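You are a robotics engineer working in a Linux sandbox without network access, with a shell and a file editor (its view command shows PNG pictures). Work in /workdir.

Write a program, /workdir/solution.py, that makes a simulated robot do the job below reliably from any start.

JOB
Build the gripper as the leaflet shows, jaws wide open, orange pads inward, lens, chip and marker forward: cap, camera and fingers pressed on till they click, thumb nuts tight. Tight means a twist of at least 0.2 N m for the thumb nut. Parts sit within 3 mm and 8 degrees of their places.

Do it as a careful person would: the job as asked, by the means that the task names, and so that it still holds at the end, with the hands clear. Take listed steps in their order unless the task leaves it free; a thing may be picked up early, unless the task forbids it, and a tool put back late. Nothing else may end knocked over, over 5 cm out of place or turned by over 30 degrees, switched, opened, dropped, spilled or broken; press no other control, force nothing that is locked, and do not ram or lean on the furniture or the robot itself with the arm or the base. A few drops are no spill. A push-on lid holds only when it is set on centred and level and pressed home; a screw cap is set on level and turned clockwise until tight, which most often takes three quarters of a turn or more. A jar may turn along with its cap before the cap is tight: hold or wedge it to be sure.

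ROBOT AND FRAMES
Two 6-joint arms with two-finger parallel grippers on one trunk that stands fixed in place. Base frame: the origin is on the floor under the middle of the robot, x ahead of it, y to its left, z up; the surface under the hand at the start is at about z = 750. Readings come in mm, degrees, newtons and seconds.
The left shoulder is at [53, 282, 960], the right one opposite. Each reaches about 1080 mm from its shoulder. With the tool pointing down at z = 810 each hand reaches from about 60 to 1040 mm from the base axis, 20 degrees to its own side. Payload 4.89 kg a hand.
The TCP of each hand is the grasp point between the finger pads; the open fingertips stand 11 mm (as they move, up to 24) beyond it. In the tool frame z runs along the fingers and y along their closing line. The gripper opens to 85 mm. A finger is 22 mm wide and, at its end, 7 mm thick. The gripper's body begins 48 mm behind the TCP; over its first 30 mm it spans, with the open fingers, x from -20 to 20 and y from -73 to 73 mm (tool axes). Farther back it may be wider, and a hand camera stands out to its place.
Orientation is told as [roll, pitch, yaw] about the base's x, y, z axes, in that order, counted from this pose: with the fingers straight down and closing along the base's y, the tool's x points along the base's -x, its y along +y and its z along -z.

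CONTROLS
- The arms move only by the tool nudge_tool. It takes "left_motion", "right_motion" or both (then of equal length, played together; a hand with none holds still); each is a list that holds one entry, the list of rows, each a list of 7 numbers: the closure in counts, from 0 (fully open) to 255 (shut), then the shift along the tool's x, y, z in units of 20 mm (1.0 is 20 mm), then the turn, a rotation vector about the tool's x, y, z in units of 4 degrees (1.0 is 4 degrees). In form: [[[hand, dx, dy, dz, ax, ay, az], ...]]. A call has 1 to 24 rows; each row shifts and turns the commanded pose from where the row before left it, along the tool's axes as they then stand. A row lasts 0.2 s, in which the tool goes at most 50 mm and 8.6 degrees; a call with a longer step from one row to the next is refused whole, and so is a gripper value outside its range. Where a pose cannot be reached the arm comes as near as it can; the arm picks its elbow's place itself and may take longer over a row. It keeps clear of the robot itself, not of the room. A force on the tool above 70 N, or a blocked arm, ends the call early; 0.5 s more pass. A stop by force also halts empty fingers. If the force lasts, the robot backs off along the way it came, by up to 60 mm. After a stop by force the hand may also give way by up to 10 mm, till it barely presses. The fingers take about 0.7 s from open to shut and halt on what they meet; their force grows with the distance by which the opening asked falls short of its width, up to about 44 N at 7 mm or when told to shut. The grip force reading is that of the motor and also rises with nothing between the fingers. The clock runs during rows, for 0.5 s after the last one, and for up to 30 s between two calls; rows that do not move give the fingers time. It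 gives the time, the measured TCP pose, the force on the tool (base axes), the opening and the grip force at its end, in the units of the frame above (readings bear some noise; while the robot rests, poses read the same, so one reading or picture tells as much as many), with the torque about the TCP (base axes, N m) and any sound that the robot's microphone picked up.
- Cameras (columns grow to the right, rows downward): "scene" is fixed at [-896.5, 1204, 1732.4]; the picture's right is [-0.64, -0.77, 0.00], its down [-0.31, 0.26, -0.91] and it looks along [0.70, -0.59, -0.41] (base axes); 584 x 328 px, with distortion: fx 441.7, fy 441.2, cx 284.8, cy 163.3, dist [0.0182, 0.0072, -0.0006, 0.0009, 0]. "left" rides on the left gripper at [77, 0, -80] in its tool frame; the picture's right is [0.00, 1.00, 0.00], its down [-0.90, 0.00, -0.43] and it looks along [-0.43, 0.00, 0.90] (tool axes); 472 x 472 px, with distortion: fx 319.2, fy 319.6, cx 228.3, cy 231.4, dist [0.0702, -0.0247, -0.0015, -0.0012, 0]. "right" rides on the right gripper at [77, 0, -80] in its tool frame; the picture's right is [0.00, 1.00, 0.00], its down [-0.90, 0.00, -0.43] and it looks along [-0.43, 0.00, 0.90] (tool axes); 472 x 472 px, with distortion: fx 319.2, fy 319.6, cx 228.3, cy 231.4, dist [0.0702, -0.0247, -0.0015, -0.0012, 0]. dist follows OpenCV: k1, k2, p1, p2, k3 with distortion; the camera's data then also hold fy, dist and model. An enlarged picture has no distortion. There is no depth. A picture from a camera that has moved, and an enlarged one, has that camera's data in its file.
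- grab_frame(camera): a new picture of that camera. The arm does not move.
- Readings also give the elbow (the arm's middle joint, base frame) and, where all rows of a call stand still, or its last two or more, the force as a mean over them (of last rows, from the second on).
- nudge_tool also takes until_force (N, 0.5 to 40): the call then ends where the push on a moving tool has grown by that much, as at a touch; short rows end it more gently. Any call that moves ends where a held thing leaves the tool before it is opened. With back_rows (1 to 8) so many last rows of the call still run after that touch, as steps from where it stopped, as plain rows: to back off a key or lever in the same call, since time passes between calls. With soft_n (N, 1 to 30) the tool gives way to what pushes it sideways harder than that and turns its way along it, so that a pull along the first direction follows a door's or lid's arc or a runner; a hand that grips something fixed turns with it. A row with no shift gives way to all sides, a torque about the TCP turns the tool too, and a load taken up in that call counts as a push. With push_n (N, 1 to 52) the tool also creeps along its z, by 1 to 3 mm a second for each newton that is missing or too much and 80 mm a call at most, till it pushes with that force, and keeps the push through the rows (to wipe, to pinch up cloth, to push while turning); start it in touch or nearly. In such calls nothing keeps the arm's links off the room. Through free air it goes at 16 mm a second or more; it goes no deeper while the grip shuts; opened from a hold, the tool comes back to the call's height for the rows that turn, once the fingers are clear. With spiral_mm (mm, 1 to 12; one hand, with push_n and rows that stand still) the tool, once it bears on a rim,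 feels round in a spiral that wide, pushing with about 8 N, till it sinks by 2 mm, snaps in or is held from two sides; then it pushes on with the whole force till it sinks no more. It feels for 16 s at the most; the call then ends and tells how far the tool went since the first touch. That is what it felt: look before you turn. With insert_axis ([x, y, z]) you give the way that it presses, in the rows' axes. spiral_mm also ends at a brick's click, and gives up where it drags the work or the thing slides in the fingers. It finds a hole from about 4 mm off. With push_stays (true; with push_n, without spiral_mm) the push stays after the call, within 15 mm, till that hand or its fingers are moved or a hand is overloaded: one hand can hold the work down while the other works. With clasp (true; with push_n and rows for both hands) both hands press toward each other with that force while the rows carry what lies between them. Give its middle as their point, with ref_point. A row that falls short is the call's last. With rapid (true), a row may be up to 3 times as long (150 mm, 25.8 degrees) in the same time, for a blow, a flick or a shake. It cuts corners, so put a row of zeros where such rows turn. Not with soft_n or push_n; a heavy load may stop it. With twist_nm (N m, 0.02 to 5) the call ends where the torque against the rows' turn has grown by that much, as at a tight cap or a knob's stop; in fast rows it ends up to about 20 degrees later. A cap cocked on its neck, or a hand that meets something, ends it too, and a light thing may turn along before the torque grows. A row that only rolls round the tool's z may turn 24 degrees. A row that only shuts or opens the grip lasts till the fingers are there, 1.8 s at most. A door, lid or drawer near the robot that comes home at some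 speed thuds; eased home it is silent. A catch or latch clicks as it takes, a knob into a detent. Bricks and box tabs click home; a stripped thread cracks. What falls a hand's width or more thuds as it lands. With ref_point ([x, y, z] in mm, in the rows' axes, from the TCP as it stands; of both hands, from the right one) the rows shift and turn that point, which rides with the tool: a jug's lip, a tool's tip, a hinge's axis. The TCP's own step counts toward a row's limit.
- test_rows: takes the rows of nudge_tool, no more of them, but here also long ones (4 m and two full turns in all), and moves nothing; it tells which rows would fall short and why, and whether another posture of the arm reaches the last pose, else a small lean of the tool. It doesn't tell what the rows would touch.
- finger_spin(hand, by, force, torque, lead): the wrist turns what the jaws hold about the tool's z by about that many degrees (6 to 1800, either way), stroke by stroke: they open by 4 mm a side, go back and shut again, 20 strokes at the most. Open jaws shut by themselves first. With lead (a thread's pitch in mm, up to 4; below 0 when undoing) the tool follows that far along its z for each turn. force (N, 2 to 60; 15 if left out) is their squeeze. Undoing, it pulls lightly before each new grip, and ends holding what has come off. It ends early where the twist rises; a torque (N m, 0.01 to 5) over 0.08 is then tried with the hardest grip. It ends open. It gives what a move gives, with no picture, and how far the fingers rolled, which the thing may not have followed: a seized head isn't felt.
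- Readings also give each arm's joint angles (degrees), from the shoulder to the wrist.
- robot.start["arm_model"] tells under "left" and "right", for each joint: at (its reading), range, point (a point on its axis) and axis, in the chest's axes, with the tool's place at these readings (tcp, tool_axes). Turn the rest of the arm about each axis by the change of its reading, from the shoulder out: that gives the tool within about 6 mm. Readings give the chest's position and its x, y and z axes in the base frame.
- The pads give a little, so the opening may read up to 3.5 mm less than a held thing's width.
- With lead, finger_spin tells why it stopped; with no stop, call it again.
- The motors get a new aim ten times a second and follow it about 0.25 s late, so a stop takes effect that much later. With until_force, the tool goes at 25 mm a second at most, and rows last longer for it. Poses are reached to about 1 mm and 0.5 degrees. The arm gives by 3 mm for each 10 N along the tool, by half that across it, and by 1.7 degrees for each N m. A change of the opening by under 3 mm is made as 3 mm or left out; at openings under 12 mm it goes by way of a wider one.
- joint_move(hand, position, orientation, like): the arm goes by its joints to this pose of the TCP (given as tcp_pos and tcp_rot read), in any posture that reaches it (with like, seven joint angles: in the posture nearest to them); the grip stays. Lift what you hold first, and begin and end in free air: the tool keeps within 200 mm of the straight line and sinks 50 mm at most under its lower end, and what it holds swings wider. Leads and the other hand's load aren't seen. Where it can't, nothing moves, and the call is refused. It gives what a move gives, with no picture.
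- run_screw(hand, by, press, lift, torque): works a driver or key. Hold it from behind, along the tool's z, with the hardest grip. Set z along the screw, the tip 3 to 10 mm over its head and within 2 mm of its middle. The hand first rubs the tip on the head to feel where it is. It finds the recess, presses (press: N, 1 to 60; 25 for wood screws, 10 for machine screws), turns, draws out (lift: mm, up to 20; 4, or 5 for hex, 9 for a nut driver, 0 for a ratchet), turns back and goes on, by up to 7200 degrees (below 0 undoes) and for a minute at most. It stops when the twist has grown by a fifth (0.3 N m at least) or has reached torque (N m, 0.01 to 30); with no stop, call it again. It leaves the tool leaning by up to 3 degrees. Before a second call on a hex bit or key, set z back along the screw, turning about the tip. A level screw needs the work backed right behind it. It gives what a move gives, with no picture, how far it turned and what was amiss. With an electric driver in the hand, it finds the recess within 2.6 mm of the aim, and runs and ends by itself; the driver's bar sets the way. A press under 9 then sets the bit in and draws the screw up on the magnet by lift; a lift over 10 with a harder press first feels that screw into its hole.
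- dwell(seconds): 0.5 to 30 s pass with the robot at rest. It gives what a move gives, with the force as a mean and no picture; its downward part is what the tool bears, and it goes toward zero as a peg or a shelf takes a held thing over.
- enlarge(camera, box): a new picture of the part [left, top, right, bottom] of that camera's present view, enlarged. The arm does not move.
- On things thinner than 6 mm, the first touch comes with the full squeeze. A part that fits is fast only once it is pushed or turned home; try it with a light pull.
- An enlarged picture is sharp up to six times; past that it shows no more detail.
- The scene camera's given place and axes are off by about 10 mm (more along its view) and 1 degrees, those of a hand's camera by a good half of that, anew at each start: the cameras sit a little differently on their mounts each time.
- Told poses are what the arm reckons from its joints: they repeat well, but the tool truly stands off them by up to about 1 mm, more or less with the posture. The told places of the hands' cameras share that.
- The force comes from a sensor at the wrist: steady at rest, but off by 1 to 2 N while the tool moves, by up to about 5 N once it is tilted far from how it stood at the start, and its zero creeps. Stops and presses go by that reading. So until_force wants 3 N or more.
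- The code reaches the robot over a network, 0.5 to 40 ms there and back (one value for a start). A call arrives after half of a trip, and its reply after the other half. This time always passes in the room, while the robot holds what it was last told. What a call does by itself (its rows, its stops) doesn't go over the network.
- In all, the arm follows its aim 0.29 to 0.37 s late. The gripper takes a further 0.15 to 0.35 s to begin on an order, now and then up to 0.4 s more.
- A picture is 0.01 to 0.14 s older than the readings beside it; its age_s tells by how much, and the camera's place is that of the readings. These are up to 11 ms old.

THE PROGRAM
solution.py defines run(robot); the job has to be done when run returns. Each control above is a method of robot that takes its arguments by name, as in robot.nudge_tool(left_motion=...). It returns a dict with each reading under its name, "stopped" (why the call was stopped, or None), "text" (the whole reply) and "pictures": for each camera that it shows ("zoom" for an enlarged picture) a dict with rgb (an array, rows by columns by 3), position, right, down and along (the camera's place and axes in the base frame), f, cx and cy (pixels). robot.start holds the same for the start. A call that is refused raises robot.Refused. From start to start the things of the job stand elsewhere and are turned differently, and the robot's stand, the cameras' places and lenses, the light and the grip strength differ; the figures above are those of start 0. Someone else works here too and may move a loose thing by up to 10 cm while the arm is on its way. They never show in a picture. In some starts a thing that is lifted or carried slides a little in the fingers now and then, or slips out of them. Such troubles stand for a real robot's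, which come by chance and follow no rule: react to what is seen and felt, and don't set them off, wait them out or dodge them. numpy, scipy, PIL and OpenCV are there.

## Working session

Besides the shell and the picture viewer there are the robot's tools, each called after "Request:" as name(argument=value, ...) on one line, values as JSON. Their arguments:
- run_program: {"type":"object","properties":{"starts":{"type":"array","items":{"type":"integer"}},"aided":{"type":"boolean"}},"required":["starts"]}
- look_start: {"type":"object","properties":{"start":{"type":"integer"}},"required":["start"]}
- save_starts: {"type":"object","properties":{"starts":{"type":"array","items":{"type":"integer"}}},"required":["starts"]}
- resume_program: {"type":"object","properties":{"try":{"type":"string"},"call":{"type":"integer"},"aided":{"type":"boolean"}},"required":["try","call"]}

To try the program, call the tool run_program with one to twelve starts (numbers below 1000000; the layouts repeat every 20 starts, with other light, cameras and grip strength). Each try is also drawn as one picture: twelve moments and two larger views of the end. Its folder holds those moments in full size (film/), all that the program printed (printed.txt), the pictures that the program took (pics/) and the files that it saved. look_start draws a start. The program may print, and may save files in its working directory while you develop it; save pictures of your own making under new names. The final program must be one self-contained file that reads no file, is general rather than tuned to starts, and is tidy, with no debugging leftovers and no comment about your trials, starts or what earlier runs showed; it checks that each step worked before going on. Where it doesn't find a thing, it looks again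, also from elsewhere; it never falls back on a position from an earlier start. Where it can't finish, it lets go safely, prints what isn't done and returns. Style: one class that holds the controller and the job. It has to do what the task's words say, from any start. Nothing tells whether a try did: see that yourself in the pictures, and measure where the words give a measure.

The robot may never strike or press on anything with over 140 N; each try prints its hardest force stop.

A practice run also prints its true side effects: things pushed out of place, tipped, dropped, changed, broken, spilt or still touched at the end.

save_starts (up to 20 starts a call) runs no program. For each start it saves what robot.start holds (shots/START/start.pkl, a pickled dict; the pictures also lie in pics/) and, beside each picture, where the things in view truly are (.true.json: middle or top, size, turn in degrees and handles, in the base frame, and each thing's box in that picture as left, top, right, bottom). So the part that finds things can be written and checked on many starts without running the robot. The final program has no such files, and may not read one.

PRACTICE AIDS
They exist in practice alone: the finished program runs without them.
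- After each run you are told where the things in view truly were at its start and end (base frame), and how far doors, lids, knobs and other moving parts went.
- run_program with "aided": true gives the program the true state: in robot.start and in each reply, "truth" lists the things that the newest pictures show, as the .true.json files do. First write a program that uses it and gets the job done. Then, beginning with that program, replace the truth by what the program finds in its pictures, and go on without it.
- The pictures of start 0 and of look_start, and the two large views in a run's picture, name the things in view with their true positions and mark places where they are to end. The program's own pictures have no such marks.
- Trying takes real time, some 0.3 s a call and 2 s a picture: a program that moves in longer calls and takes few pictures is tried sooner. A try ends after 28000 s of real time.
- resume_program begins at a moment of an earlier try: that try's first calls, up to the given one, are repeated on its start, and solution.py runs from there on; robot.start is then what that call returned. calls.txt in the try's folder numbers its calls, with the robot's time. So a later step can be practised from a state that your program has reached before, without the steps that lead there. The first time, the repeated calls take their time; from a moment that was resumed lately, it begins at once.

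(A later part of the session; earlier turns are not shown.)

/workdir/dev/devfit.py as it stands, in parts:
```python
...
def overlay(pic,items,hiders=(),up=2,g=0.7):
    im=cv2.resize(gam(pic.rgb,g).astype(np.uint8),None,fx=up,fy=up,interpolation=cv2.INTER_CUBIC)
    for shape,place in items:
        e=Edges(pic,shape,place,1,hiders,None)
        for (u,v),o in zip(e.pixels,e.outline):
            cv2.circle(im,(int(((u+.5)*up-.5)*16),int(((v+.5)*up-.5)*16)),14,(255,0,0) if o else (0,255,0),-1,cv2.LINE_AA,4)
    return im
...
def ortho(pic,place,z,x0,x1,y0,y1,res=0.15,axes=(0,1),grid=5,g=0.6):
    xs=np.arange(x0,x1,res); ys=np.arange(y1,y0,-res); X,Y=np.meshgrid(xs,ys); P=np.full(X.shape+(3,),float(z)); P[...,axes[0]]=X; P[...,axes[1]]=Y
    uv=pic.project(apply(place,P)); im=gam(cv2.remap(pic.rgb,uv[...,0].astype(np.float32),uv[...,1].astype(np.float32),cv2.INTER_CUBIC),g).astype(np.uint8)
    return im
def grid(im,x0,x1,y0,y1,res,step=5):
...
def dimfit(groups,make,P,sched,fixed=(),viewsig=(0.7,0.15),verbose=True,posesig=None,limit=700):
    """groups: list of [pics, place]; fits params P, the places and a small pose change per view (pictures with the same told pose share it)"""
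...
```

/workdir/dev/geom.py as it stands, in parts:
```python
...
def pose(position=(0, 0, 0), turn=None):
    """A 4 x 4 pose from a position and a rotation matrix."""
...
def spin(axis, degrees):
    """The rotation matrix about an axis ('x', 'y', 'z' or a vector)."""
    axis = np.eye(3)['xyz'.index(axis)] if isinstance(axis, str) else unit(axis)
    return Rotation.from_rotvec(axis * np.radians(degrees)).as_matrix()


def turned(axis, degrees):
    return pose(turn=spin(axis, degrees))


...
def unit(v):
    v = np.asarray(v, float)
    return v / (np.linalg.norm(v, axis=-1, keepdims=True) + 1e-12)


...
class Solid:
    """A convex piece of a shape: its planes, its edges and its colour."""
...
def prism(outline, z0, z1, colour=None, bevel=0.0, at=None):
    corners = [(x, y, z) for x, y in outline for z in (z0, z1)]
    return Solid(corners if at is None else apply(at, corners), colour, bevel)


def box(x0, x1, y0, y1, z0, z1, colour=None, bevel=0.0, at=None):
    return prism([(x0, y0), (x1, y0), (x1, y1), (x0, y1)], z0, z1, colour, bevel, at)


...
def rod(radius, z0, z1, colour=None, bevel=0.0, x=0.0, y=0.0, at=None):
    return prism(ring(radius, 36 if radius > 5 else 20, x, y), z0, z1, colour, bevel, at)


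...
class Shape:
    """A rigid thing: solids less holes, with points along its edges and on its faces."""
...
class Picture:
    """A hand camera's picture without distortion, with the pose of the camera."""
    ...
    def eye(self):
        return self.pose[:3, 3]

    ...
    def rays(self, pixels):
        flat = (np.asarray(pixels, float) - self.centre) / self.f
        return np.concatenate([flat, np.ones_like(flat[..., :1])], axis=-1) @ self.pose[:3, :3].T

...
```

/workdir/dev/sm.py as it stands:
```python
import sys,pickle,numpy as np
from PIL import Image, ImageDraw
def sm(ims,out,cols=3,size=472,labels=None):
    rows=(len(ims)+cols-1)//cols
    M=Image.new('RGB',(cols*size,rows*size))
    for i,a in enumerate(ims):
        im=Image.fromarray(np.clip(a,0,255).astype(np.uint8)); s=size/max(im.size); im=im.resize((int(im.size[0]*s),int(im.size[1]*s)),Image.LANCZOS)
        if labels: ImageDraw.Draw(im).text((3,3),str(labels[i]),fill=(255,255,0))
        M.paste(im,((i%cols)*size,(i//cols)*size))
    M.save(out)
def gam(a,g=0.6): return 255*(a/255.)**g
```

```bash
cd /workdir && ls runs/005_start0/pics pics shots/0 shots/0/pics start0/pics; cat start0/pics/000_left.json; python3 -c "
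import pickle
s=pickle.load(open('shots/0/start.pkl','rb'))
print(s.keys()); print(s['arm_model']); print(s['text'])
"; cat shots/0/pics/*scene*.true.json | head -c 1800
```

```text
pics:
b.png

runs/005_start0/pics:
000_left.json
000_left.png
000_right.json
000_right.png
000_scene.json
000_scene.png
003_right.json
003_right.png
004_zoom.json
004_zoom.png
005_zoom.json
005_zoom.png
006_zoom.json
006_zoom.png
007_zoom.json
007_zoom.png
008_zoom.json
008_zoom.png
009_zoom.json
009_zoom.png
010_zoom.json
010_zoom.png
011_zoom.json
011_zoom.png
012_zoom.json
012_zoom.png
013_zoom.json
013_zoom.png
015_right.json
015_right.png
016_zoom.json
016_zoom.png

shots/0:
pics
start.pkl

shots/0/pics:
000_left.json
000_left.png
000_left.true.json
000_right.json
000_right.png
000_right.true.json
000_scene.json
000_scene.png
000_scene.true.json

start0/pics:
000_left.json
000_left.png
000_right.json
000_right.png
000_scene.json
000_scene.png
{"position": [507.9, 257.6, 1088.4], "right": [-0.0008, 1.0, -0.0006], "down": [0.9027, 0.001, 0.4304], "along": [0.4304, -0.0002, -0.9027], "f": 319.2, "cx": 228.3, "cy": 231.4, "fy": 319.6, "dist": [0.0702, -0.0247, -0.0015, -0.0012, 0], "model": "radial", "age_s": 0.046}dict_keys(['stopped', 'text', 'clock', 'left_tcp_pos', 'left_tcp_rot', 'left_ft_force', 'left_moment', 'left_gripper_width', 'left_finger_force', 'left_joint angles', 'left_elbow', 'right_tcp_pos', 'right_tcp_rot', 'right_ft_force', 'right_moment', 'right_gripper_width', 'right_finger_force', 'right_joint angles', 'right_elbow', 'chest position', 'chest axes', 'pictures', 'arm_model'])
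{'left': {'at': [3.11, 8.56, 0.0, 100.78, 109.36, 89.97, 3.1], 'range': [[-170.0, 170.0], [-95.0, 112.0], [0.0, 0.0], [2.0, 164.0], [-66.0, 273.0], [-170.0, 170.0], [-175.0, 175.0]], 'point': [[60.0, 420.0, 0.0], [52.5, 282.2, 0.0], [52.5, 282.2, 0.0], [122.8, 409.6, 420.3], [492.1, 389.5, 290.4], [485.2, 262.7, 290.4], [585.1, 257.2, 190.4]], 'axis': [[0.0, 0.0, -1.0], [0.0543, 0.9985, 0.0], [0.0, 0.0, 0.0], [0.0543, 0.9985, 0.0], [-0.0543, -0.9985, 0.0], [0.9985, -0.0543, 0.0002], [-0.0002, 0.0006, 1.0]], 'slides': [False, False, False, False, False, False, False], 'tcp': [585.1, 257.1, 48.4], 'tool_axes': [[-1.0, 0.0002, -0.0002], [0.0002, 1.0, -0.0006], [0.0002, -0.0006, -1.0]]}, 'right': {'at': [4.89, 19.82, 0.0, 81.55, 101.38, 90.0, 4.91], 'range': [[-170.0, 170.0], [-95.0, 112.0], [0.0, 0.0], [2.0, 164.0], [-66.0, 273.0], [-170.0, 170.0], [-175.0, 175.0]], 'point': [[60.0, -420.0, 0.0], [48.2, -282.5, 0.0], [48.2, -282.5, 0.0], [203.0, -400.7, 399.8], [585.9, -368.0, 322.5], [575.1, -241.4, 322.5], [674.7, -232.9, 222.5]], 'axis': [[0.0, 0.0, 1.0], [-0.0852, 0.9964, 0.0], [0.0, 0.0, 0.0], [-0.0852, 0.9964, 0.0], [0.0852, -0.9964, 0.0], [-0.9964, -0.0852, -0.0001], [0.0001, -0.0001, -1.0]], 'slides': [False, False, False, False, False, False, False], 'tcp': [674.7, -232.9, 80.5], 'tool_axes': [[-1.0, 0.0003, -0.0001], [0.0003, 1.0, -0.0001], [0.0001, -0.0001, -1.0]]}}
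clock: 0.0
left_tcp_pos: [585.2, 256.9, 1008.4]
left_tcp_rot: [0.0, 0.0, 0.0]
left_ft_force: [0.0, 0.0, 0.0]
left_moment: [0.0, 0.0, 0.0]
left_gripper_width: 85.1
left_finger_force: 0.1
left_joint angles: [3.1, 8.6, 0.0, 100.8, 109.4, 90.0, 3.1]
left_elbow: [123.1, 410.0, 1380.2]
right_tcp_pos: [674.8, -232.9, 1040.3]
right_tcp_rot: [0.0, 0.0, 0.0]
right_ft_force: [0.0, 0.0, 0.0]
right_moment: [0.0, 0.0, 0.0]
right_gripper_width: 85.1
right_finger_force: 0.2
right_joint angles: [4.9, 19.8, 0.0, 81.6, 101.4, 90.0, 4.9]
right_elbow: [203.1, -401.2, 1360.0]
chest position: [0.1, 0.2, 959.8]
chest axes: [[1.0, -0.0002, 0.0], [0.0002, 1.0, 0.0], [0.0, 0.0, 1.0]]
{"time_s": 0.0, "things": [{"name": "gripper body", "centre": [601.0, -92.0, 789.0], "size": [170.0, 142.0, 78.0], "yaw": -150.0, "tilt": 0, "foot_top_z": [750.0, 828.0], "box": [268, 161, 295, 184]}, {"name": "gear motor", "centre": [534.0, 244.0, 780.0], "size": [42.0, 42.0, 45.0], "yaw": 178.0, "tilt": 0, "foot_top_z": [758.0, 803.0], "box": [233, 194, 245, 206]}, {"name": "pinion gear", "centre": [527.0, 175.0, 764.0], "size": [35.0, 35.0, 12.0], "yaw": -8.0, "tilt": 0, "foot_top_z": [758.0, 770.0], "box": [250, 194, 257, 200]}, {"name": "gear rack", "centre": [619.0, 338.0, 771.0], "size": [89.0, 37.0, 32.0], "yaw": -121.0, "tilt": 8, "foot_top_z": [748.0, 794.0], "box": [202, 196, 223, 204]}, {"name": "guide roller", "centre": [688.0, 312.0, 764.0], "size": [16.0, 15.0, 12.0], "yaw": 37.0, "tilt": 0, "foot_top_z": [758.0, 770.0]}, {"name": "cover strip", "centre": [520.0, -342.0, 762.0], "size": [120.0, 28.0, 10.0], "yaw": 129.0, "tilt": 8, "foot_top_z": [750.0, 773.0], "box": [330, 160, 337, 174]}, {"name": "rubber fingertip", "centre": [694.0, -539.0, 761.0], "size": [20.0, 23.0, 32.0], "yaw": -173.0, "tilt":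 90, "foot_top_z": [750.0, 773.0], "box": [332, 145, 338, 151]}, {"name": "gear rack", "centre": [655.0, 97.0, 774.0], "size": [89.0, 37.0, 32.0], "yaw": -2.0, "tilt": 0, "foot_top_z": [758.0, 790.0], "box": [242, 175, 254, 188]}, {"name": "guide roller", "centre": [699.0, 236.0, 764.0], "size": [16.0, 15.0, 12.0], "yaw": -94.0, "tilt": 0, "foot_top_z": [758.0, 770.0]}, {"name": "cover strip", "centre": [640.0, -357.0, 763.0], "size": [120.0, 28.0, 10.0], "yaw": -90.0, "tilt": 0, "foot_top_z": [758.0, 768.0], "box": [318, 154, 329, 162]}, {"name": "rubber fingertip", "centre": [708.0, -424.0, 774.0], "size": [20.0, 23.0, 32.0], "yaw": 92.0, "tilt": 0, "foot_
```

View /workdir/start0/pics/000_scene.png

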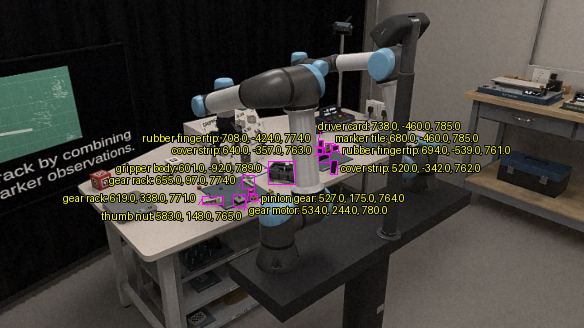

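```bash
cd /workdir && rm -f pics/*.png; cat dev/mont.py; python3 dev/mont.py pics/leaf.png 3 180 472 runs/005_start0/pics/00[4-9]_zoom.png runs/005_start0/pics/01[0-2]_zoom.png; python3 - <<'E'
import pickle,collections
for k in (1,2,7,4):
    S=pickle.load(open(f'runs/009_start{k}/shots.pkl','rb'))
    print(k,collections.Counter(s['tag'] for s in S))
E
```

```text
import sys
from PIL import Image, ImageDraw
def mont(files,out,cols=3,rot=0,size=472,label=True):
    ims=[]
    for f in files:
        im=Image.open(f).convert('RGB')
        if rot: im=im.rotate(rot)
        s=size/max(im.size); im=im.resize((int(im.size[0]*s),int(im.size[1]*s)),Image.LANCZOS)
        if label: ImageDraw.Draw(im).text((3,3),f.split('/')[-1],fill=(255,255,0))
        ims.append(im)
    rows=(len(ims)+cols-1)//cols
    M=Image.new('RGB',(cols*size,rows*size))
    for i,im in enumerate(ims): M.paste(im,((i%cols)*size,(i//cols)*size))
    M.save(out)
if __name__=='__main__':
    mont(sys.argv[5:],sys.argv[1],int(sys.argv[2]),int(sys.argv[3]),int(sys.argv[4]))
1 Counter({'wide': 32, 'motor': 8, 'pinion': 8, 'rack': 8, 'roller': 8, 'cap': 8, 'nut': 8, 'cover': 8, 'tip': 8, 'finger': 8, 'tile': 8, 'card': 8})
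2 Counter({'wide': 22, 'roller': 8, 'rack': 8, 'motor': 8, 'tip': 8, 'finger': 6})
7 Counter({'cap': 8, 'pinion': 8, 'wide': 8, 'cover': 8})
4 Counter({'wide': 8, 'camera': 8, 'tip': 8, 'nut': 6})
```

View /workdir/pics/leaf.png

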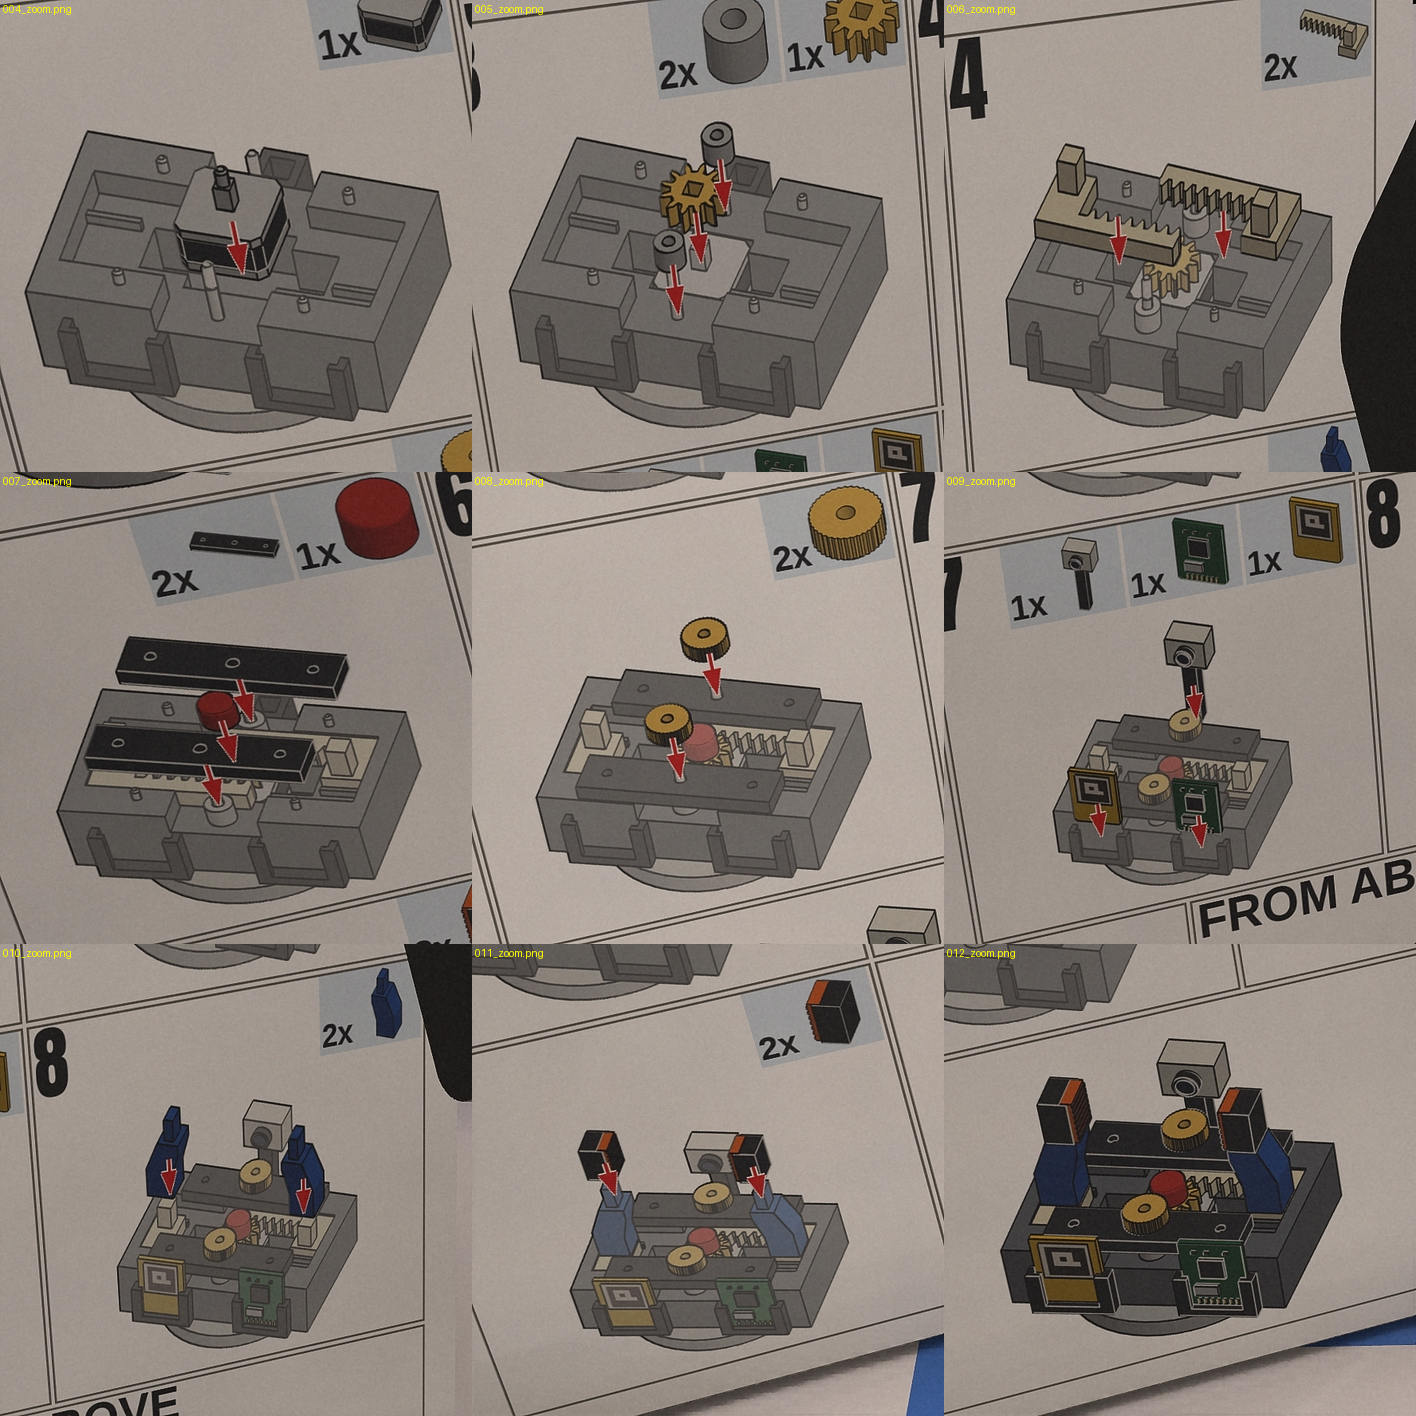

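```bash
cd /workdir && rm -f pics/*.png; python3 - <<'E'
import sys; sys.path.insert(0,'dev')
from sm import *
S=pickle.load(open('runs/009_start1/shots.pkl','rb'))
ims=[];lab=[]
for t in ('pinion','rack','roller','cap','nut','cover','tip','finger','tile','card'):
    L=[s for s in S if s['tag']==t]
    for i in (1,4,7):
        ims.append(gam(L[i]['rgb'],.7)); lab.append(f'{t}{i}')
sm(ims,'pics/a.png',6,250,lab)
print(S[5].keys()); print([ (s['tag'],s['hand'],round(s['f'])) for s in S if s['tag']=='rack'])
print(S[5]['truth'][:2])
E
```

```text
dict_keys(['position', 'right', 'down', 'along', 'f', 'cx', 'cy', 'age_s', 'rgb', 'tag', 'hand', 'truth', 'read'])
[('rack', 'left', 792), ('rack', 'left', 796), ('rack', 'left', 795), ('rack', 'left', 791), ('rack', 'left', 793), ('rack', 'left', 792), ('rack', 'left', 789), ('rack', 'left', 791)]
[{'name': 'gripper body', 'centre': [584.0, 59.0, 789.0], 'size': [170.0, 142.0, 78.0], 'yaw': -141.0, 'tilt': 0, 'foot_top_z': [750.0, 828.0]}, {'name': 'gear motor', 'centre': [559.0, 480.0, 772.0], 'size': [42.0, 42.0, 45.0], 'yaw': -75.0, 'tilt': 0, 'foot_top_z': [750.0, 795.0]}]
```

View /workdir/pics/a.png

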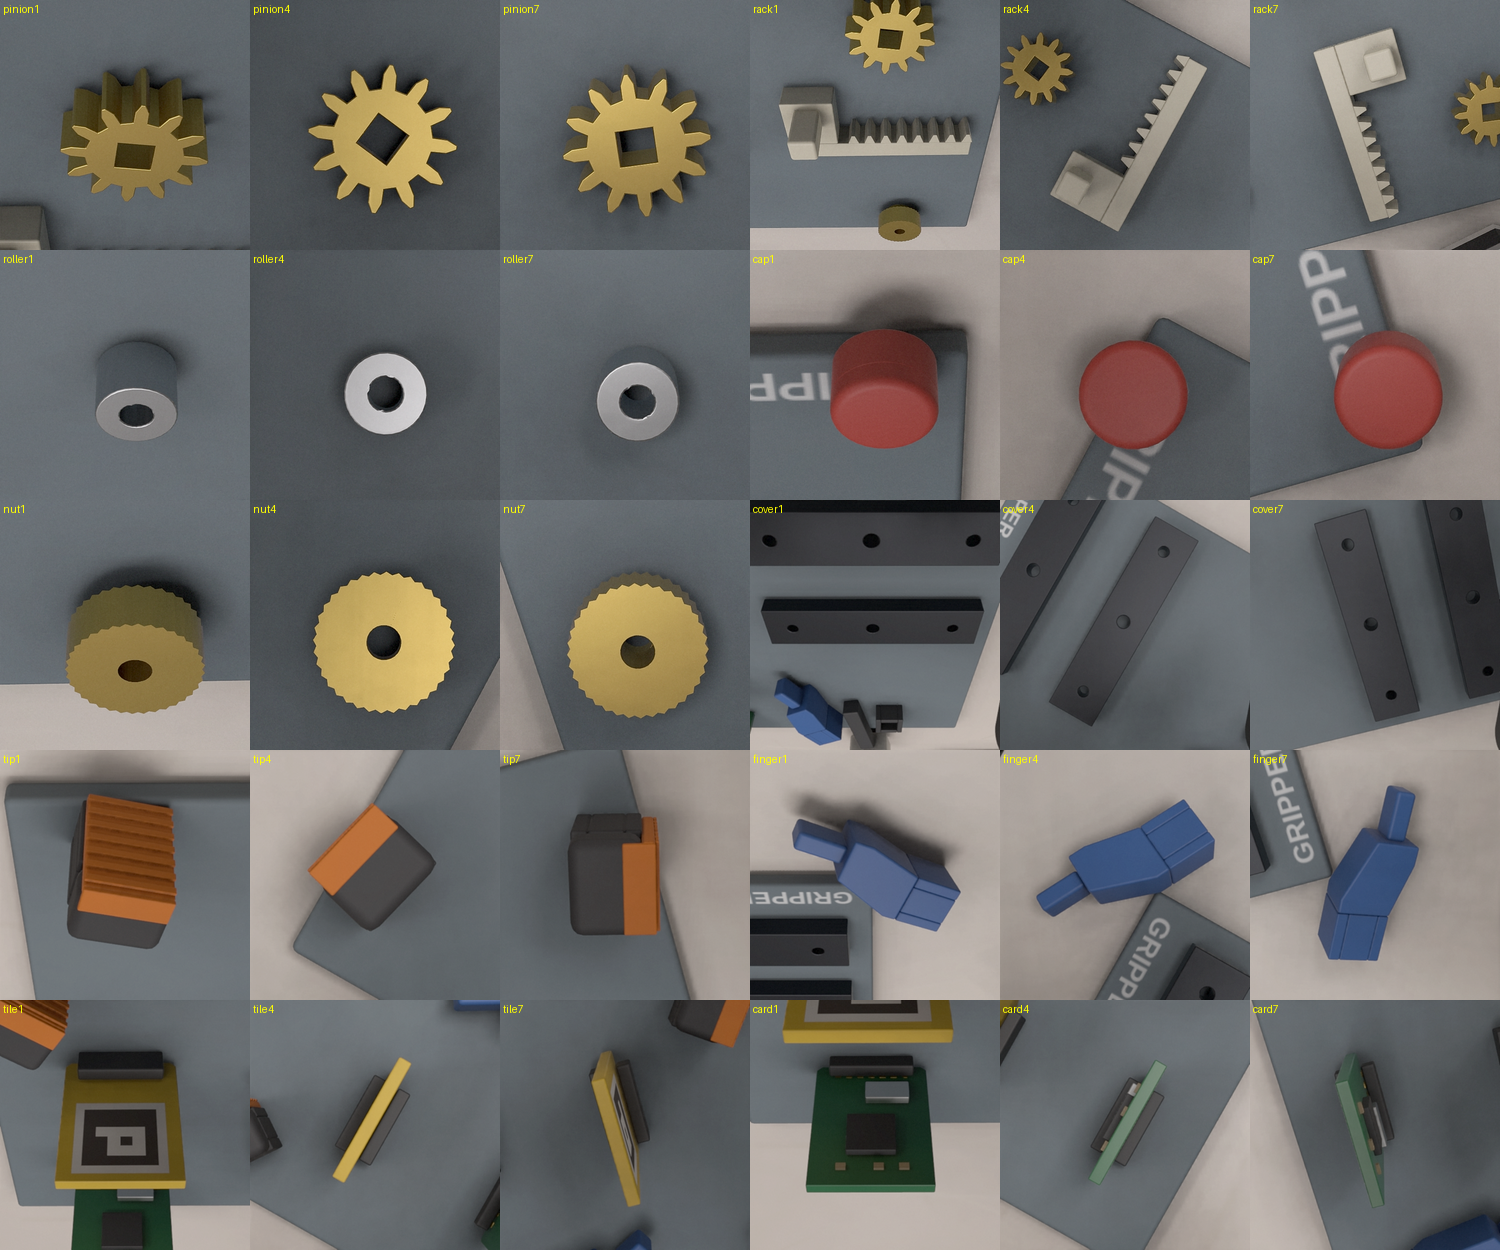

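```bash
cd /workdir && cat > dev/pm.py <<'E'
from devfit import *
def NS(P): return type('P',(),P)
def frame_walls(ox,oy,ix,iy,z0,z1,c,b):
    return [box(-ox,ox,-oy,oy,z0,z1,c,b)]
def pinion(P):
    p=NS(P); s=[rod(p.rr,0,p.h,'gold')]
    for k in range(12):
        s.append(prism([(10,-p.w),(p.r1,-p.w),(p.rt,-p.wt),(p.rt,p.wt),(p.r1,p.w),(10,p.w)],0,p.h,'gold',0,turned('z',30*k)))
    return Shape(s,[box(-p.q,p.q,-p.q,p.q,-1,p.h+1)],1.0)
def rack(P):
    p=NS(P); b=.4
    s=[box(p.x0,p.x1,p.y1,p.y2,0,p.h,'beige',b),box(p.bx,p.x1,p.y0,p.y1,0,p.h,'beige',b),box(-p.qx,p.qx,-p.qy,p.qy,p.h,p.pz,'beige',1.0)]
    for k in range(8):
        x=p.t0+k*7.854
        s.append(prism([(x-p.tb,p.y1),(x+p.tb,p.y1),(x+p.tt,p.ty),(x-p.tt,p.ty)],0,p.h,'beige'))
    return Shape(s,[],1.0)
def roller(P):
    p=NS(P); return Shape([rod(p.r,0,p.h,'steel',.3)],[rod(p.q,-1,p.h+1)],.7)
def cap(P):
    p=NS(P); return Shape([rod(p.r,0,p.h,'red',1.5)],[],.7)
def nut(P):
    p=NS(P); return Shape([rod(p.r,p.z,p.h,'gold'),rod(p.r0,0,p.z,'gold')],[rod(p.q,-1,p.h+1)],.7)
def cover(P):
    p=NS(P); return Shape([box(-p.L,p.L,p.y0,p.y1,0,p.h,'black',.3)],[rod(p.q,-1,p.h+1),rod(p.q2,-1,p.h+1,x=p.x),rod(p.q2,-1,p.h+1,x=-p.x)],1.0)
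def tile(P):
    p=NS(P); return Shape([box(-p.w,p.w,-p.t,p.t,0,p.h,'yellow',.3),box(-p.rw,p.rw,p.ri,p.ro,0,p.rh,'black',.3),box(-p.rw,p.rw,-p.ro,-p.ri,0,p.rh,'black',.3)],[],1.0)
def finger(P):
    p=NS(P); b=.8
    s=[box(-p.a,p.a,-p.b,p.b,0,p.z1,'blue',b),
       Solid([(x,y,z) for x,z in ((-p.a,p.z1),(p.a,p.z1),(p.a,p.z2),(p.x1,p.z3),(p.x0,p.z3),(p.x0,p.z4)) for y in (-p.b,p.b)],'blue',b),
       box(p.px-p.qx,p.px+p.qx,-p.qy,p.qy,p.z3,p.h,'blue',1.0)]
    return Shape(s,[],1.0)
def tip(P):
    p=NS(P)
    s=[box(p.x0,p.x1,-p.b,p.b,0,p.z1,'black',.6),box(p.x0,p.x1,-p.b,p.b,p.z1,p.z2,'black',2),box(p.xp,p.x0,-p.w,p.w,p.z0,p.h,'orange',.3),box(p.x0,p.xl,-p.w,p.w,p.z2,p.h,'orange',.3)]
    return Shape(s,[],.7)
def truth(S,name,near):
    L=[t for s in S for t in (s['truth'] or []) if t['name']==name]
    return min(L,key=lambda t:np.linalg.norm(np.array(t['centre'])-near))
def aim(pics):
    A=np.zeros((3,3));b=np.zeros(3)
    for p in pics:
        d=unit(p.rays(p.size/2)); M=np.eye(3)-np.outer(d,d); A+=M; b+=M@p.eye
    return np.linalg.solve(A,b)
def load(k,tag):
    S=pickle.load(open(f'runs/009_start{k}/shots.pkl','rb')); L=[s for s in S if s['tag']==tag]
    h=L[0]['hand']
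    c=pickle.load(open('dev/corr1%s.pkl'%h[0],'rb')) if k==1 else np.eye(4)
    return [Picture(s,c) for s in L],L
E
cat > dev/t3.py <<'E'
from pm import *
jobs={
'pinion':('pinion gear',pinion,dict(rr=11.3,h=12,w=1.6,r1=14.3,rt=17.3,wt=.4,q=4.4),(0,0,-6)),
'rack':('gear rack',rack,dict(x0=-77,x1=11.5,y0=-9,y1=18.2,y2=28,h=12,bx=-12,qx=6,qy=6,pz=32,t0=-75,tb=2.65,tt=.7,ty=12.5),(33,-9,-16)),
'roller':('guide roller',roller,dict(r=7.5,h=12,q=3.4),(0,0,-6)),
'cap':(None,cap,dict(r=10.5,h=14),(0,0,-7)),
'nut':('thumb nut',nut,dict(r=13,r0=9,z=4,h=15,q=3.3),(0,0,-7.5)),
'cover':('cover strip',cover,dict(L=60,y0=-14,y1=14,h=10,q=3.9,q2=3.3,x=45),(0,0,-5)),
'tile':('marker tile',tile,dict(w=20,t=2,h=54,rw=15,ri=2.5,ro=6,rh=8),(0,0,-27)),
'card':('driver card',tile,dict(w=20,t=2,h=54,rw=15,ri=2.5,ro=6,rh=8),(0,0,-27)),
'tip':('rubber fingertip',tip,dict(x0=-7,x1=10,b=11,z1=21,z2=31,xp=-10,w=10.5,z0=1.5,h=32,xl=-2),(0,0,-16)),
}
ims=[];out={}
for tag,(name,mk,P,off) in jobs.items():
    pics,L=load(1,tag); c=aim(pics)
    T=[t for s in L for t in s['truth']]; t=min(T,key=lambda t:np.linalg.norm(np.array(t['centre'])-c))
    place=pose(t['centre'],spin('z',t['yaw']))@pose(off)
    G=[[pics,place]]; print(tag,t['name'],t['size'],end=' ')
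    P=dimfit(G,mk,P,[(3,1.2)]*3+[(2,.7)]*3+[(1.2,.3)]*3+[(1,.15)]*3,posesig=[1e-2,1e-2,1e-2,1e9,1e9,1],viewsig=(.3,.05))
    print('   z',G[0][1][2,3].round(2)); out[tag]=(P,G[0][1])
    ims.append(overlay(pics[1],[(mk(P),G[0][1])]))
pickle.dump(out,open('dev/p1.pkl','wb'))
sm(ims,'pics/a.png',3,472)
E
rm -f pics/*.png; time python3 dev/t3.py
```

```text
pinion pinion gear [35.0, 35.0, 12.0] score 0.79 rr=11.60 h=11.84 w=1.57 r1=14.62 rt=17.30 wt=0.52 q=4.66
   z 758.11
rack gear rack [89.0, 37.0, 32.0] score 0.78 x0=-76.95 x1=11.96 y0=-9.02 y1=18.39 y2=28.30 h=11.64 bx=-11.98 qx=5.90 qy=5.83 pz=31.50 t0=-74.77 tb=2.71 tt=0.67 ty=12.83
   z 758.36
roller guide roller [16.0, 15.0, 12.0] score 0.79 r=7.86 h=13.03 q=3.40?
   z 757.57
cap shaft cap [21.0, 21.0, 14.0] score 0.92 r=10.49 h=14.52
   z 757.3
nut thumb nut [27.0, 27.0, 15.0] score 0.68 r=13.30 r0=9.13 z=4.21 h=14.24 q=3.30?
   z 758.99
cover cover strip [120.0, 28.0, 10.0] score 0.88 L=59.85 y0=-14.02 y1=14.06 h=9.36 q=3.90? q2=3.30? x=45.00?
   z 758.15
tile marker tile [40.0, 4.0, 54.0] score 0.86 w=19.79 t=1.99 h=53.65 rw=14.81 ri=1.98? ro=7.53 rh=9.71
   z 758.11
card driver card [40.0, 7.0, 54.0] score 0.55 w=19.58 t=0.91 h=53.37 rw=14.89 ri=0.97? ro=4.78 rh=5.56
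   z 758.29
tip rubber fingertip [20.0, 23.0, 32.0] score 0.70 x0=-8.70 x1=10.68 b=11.10 z1=18.66? z2=32.03 xp=-9.48 w=10.58 z0=1.90 h=32.01 xl=-1.48?
   z 757.76
real	0m11.124s
user	0m12.397s
sys	0m0.237s
```

View /workdir/pics/a.png

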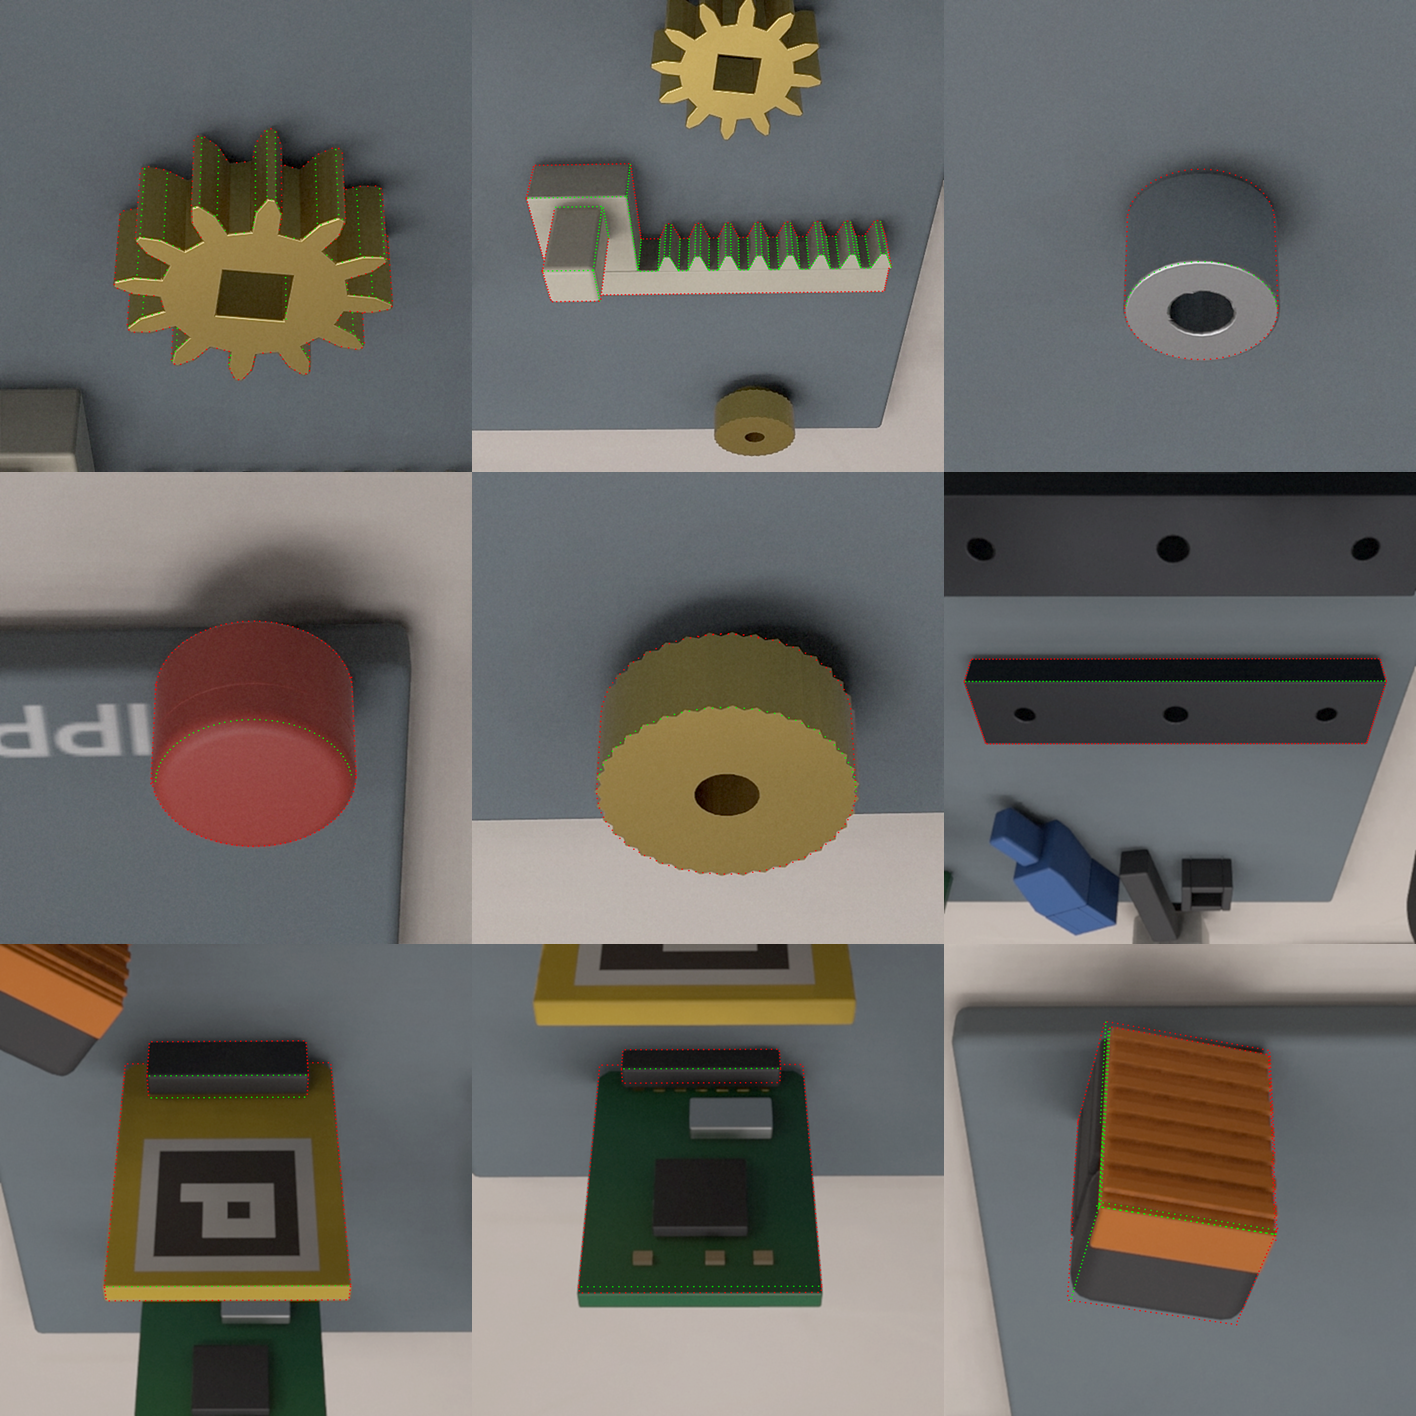

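```bash
cd /workdir && rm -f pics/*.png; python3 - <<'E'
import sys; sys.path.insert(0,'dev')
from sm import *
ims=[];lab=[]
for k,t,ii in ((4,'camera',(0,1,2,3,4,6)),(2,'motor',(0,1,2,3,4,6)),(2,'tip',(0,1,2,3,4,6)),(2,'finger',(0,1,2,3,4,5))):
    S=pickle.load(open(f'runs/009_start{k}/shots.pkl','rb'))
    L=[s for s in S if s['tag']==t]
    for i in ii:
        ims.append(gam(L[i]['rgb'],.7)); lab.append(f'{t}{i}')
sm(ims,'pics/a.png',6,260,lab)
S=pickle.load(open('runs/008_start1/shots.pkl','rb'))
L=[s for s in S if s['tag'].startswith(('fing','hand'))]
print([(s['tag'],s['hand'],round(s['f'])) for s in L])
sm([gam(s['rgb'],.55) for s in L],'pics/b.png',5,300,[s['tag'] for s in L])
E
```

```text
[('fing0', 'right', 319), ('fing60', 'right', 319), ('fing120', 'right', 319), ('fing180', 'right', 319), ('fing255', 'right', 319), ('hand', 'left', 319), ('hand', 'left', 319), ('handz', 'left', 1180), ('handz', 'left', 1180), ('handz', 'left', 1180), ('hand', 'left', 319), ('handz', 'left', 1180), ('hand', 'left', 319), ('handz', 'left', 1180), ('handz', 'left', 1180), ('handz', 'left', 1180), ('hand', 'left', 319), ('handz', 'left', 1180)]
```

View /workdir/pics/a.png

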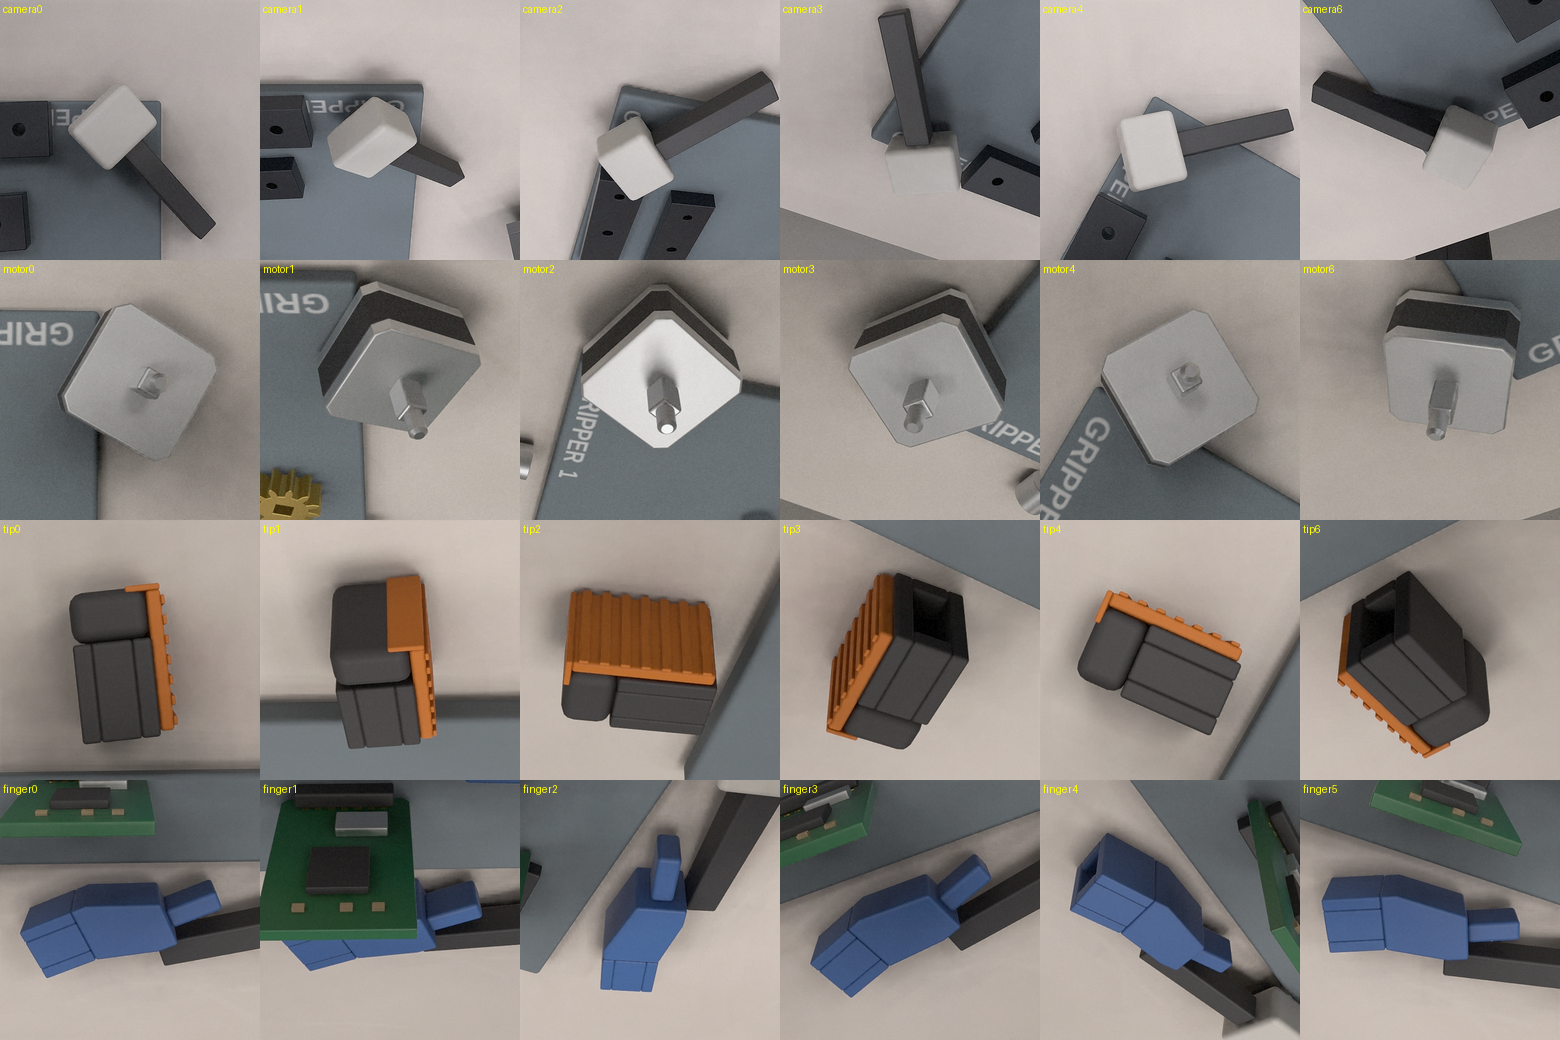

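View /workdir/pics/b.png

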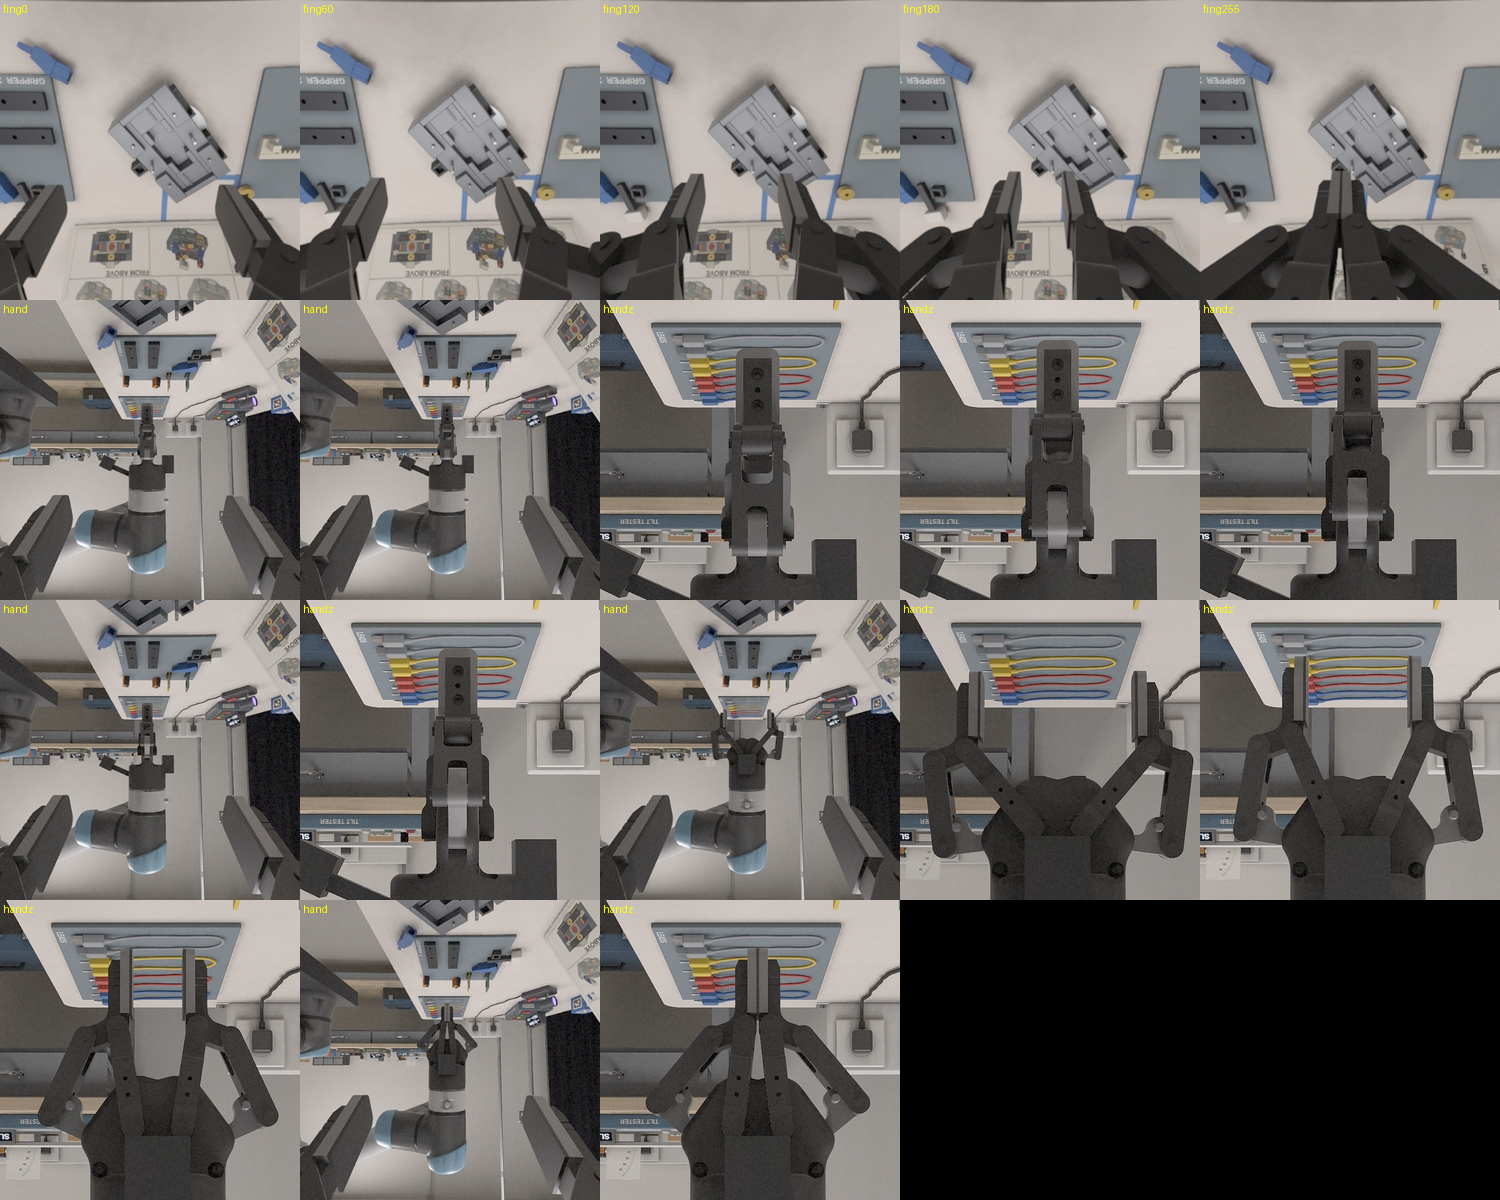

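```bash
cd /workdir
df -h /workdir | tail -1; cat > dev/t4.py <<'E'
from pm import *
out=[]
pics,L=load(1,'finger'); c=aim(pics); T=[t for s in L for t in s['truth']]; t=min(T,key=lambda t:np.linalg.norm(np.array(t['centre'])-c)); print(t,c)
for i in (0,4):
    out.append(grid(ortho(pics[i],pose((c[0],c[1],0)),772,-45,45,-45,45,.15),-45,45,-45,45,.15))
pics,L=load(4,'camera'); c=aim(pics); print(c)
for i in (0,4):
    out.append(grid(ortho(pics[i],pose((c[0],c[1],0)),775,-60,60,-60,60,.2),-60,60,-60,60,.2))
sm(out,'pics/a.png',2,600)
E
rm -f pics/*.png; python3 dev/t4.py
```

```text
/dev/vda        252G  1.8G   80G   3% /
{'name': 'gripper finger', 'centre': [463.0, -120.0, 765.0], 'size': [28.0, 22.0, 72.0], 'yaw': -27.0, 'tilt': 87, 'foot_top_z': [748.0, 781.0]} [ 464.116 -119.433  767.853]
[ 599.3   -285.08   769.583]
```

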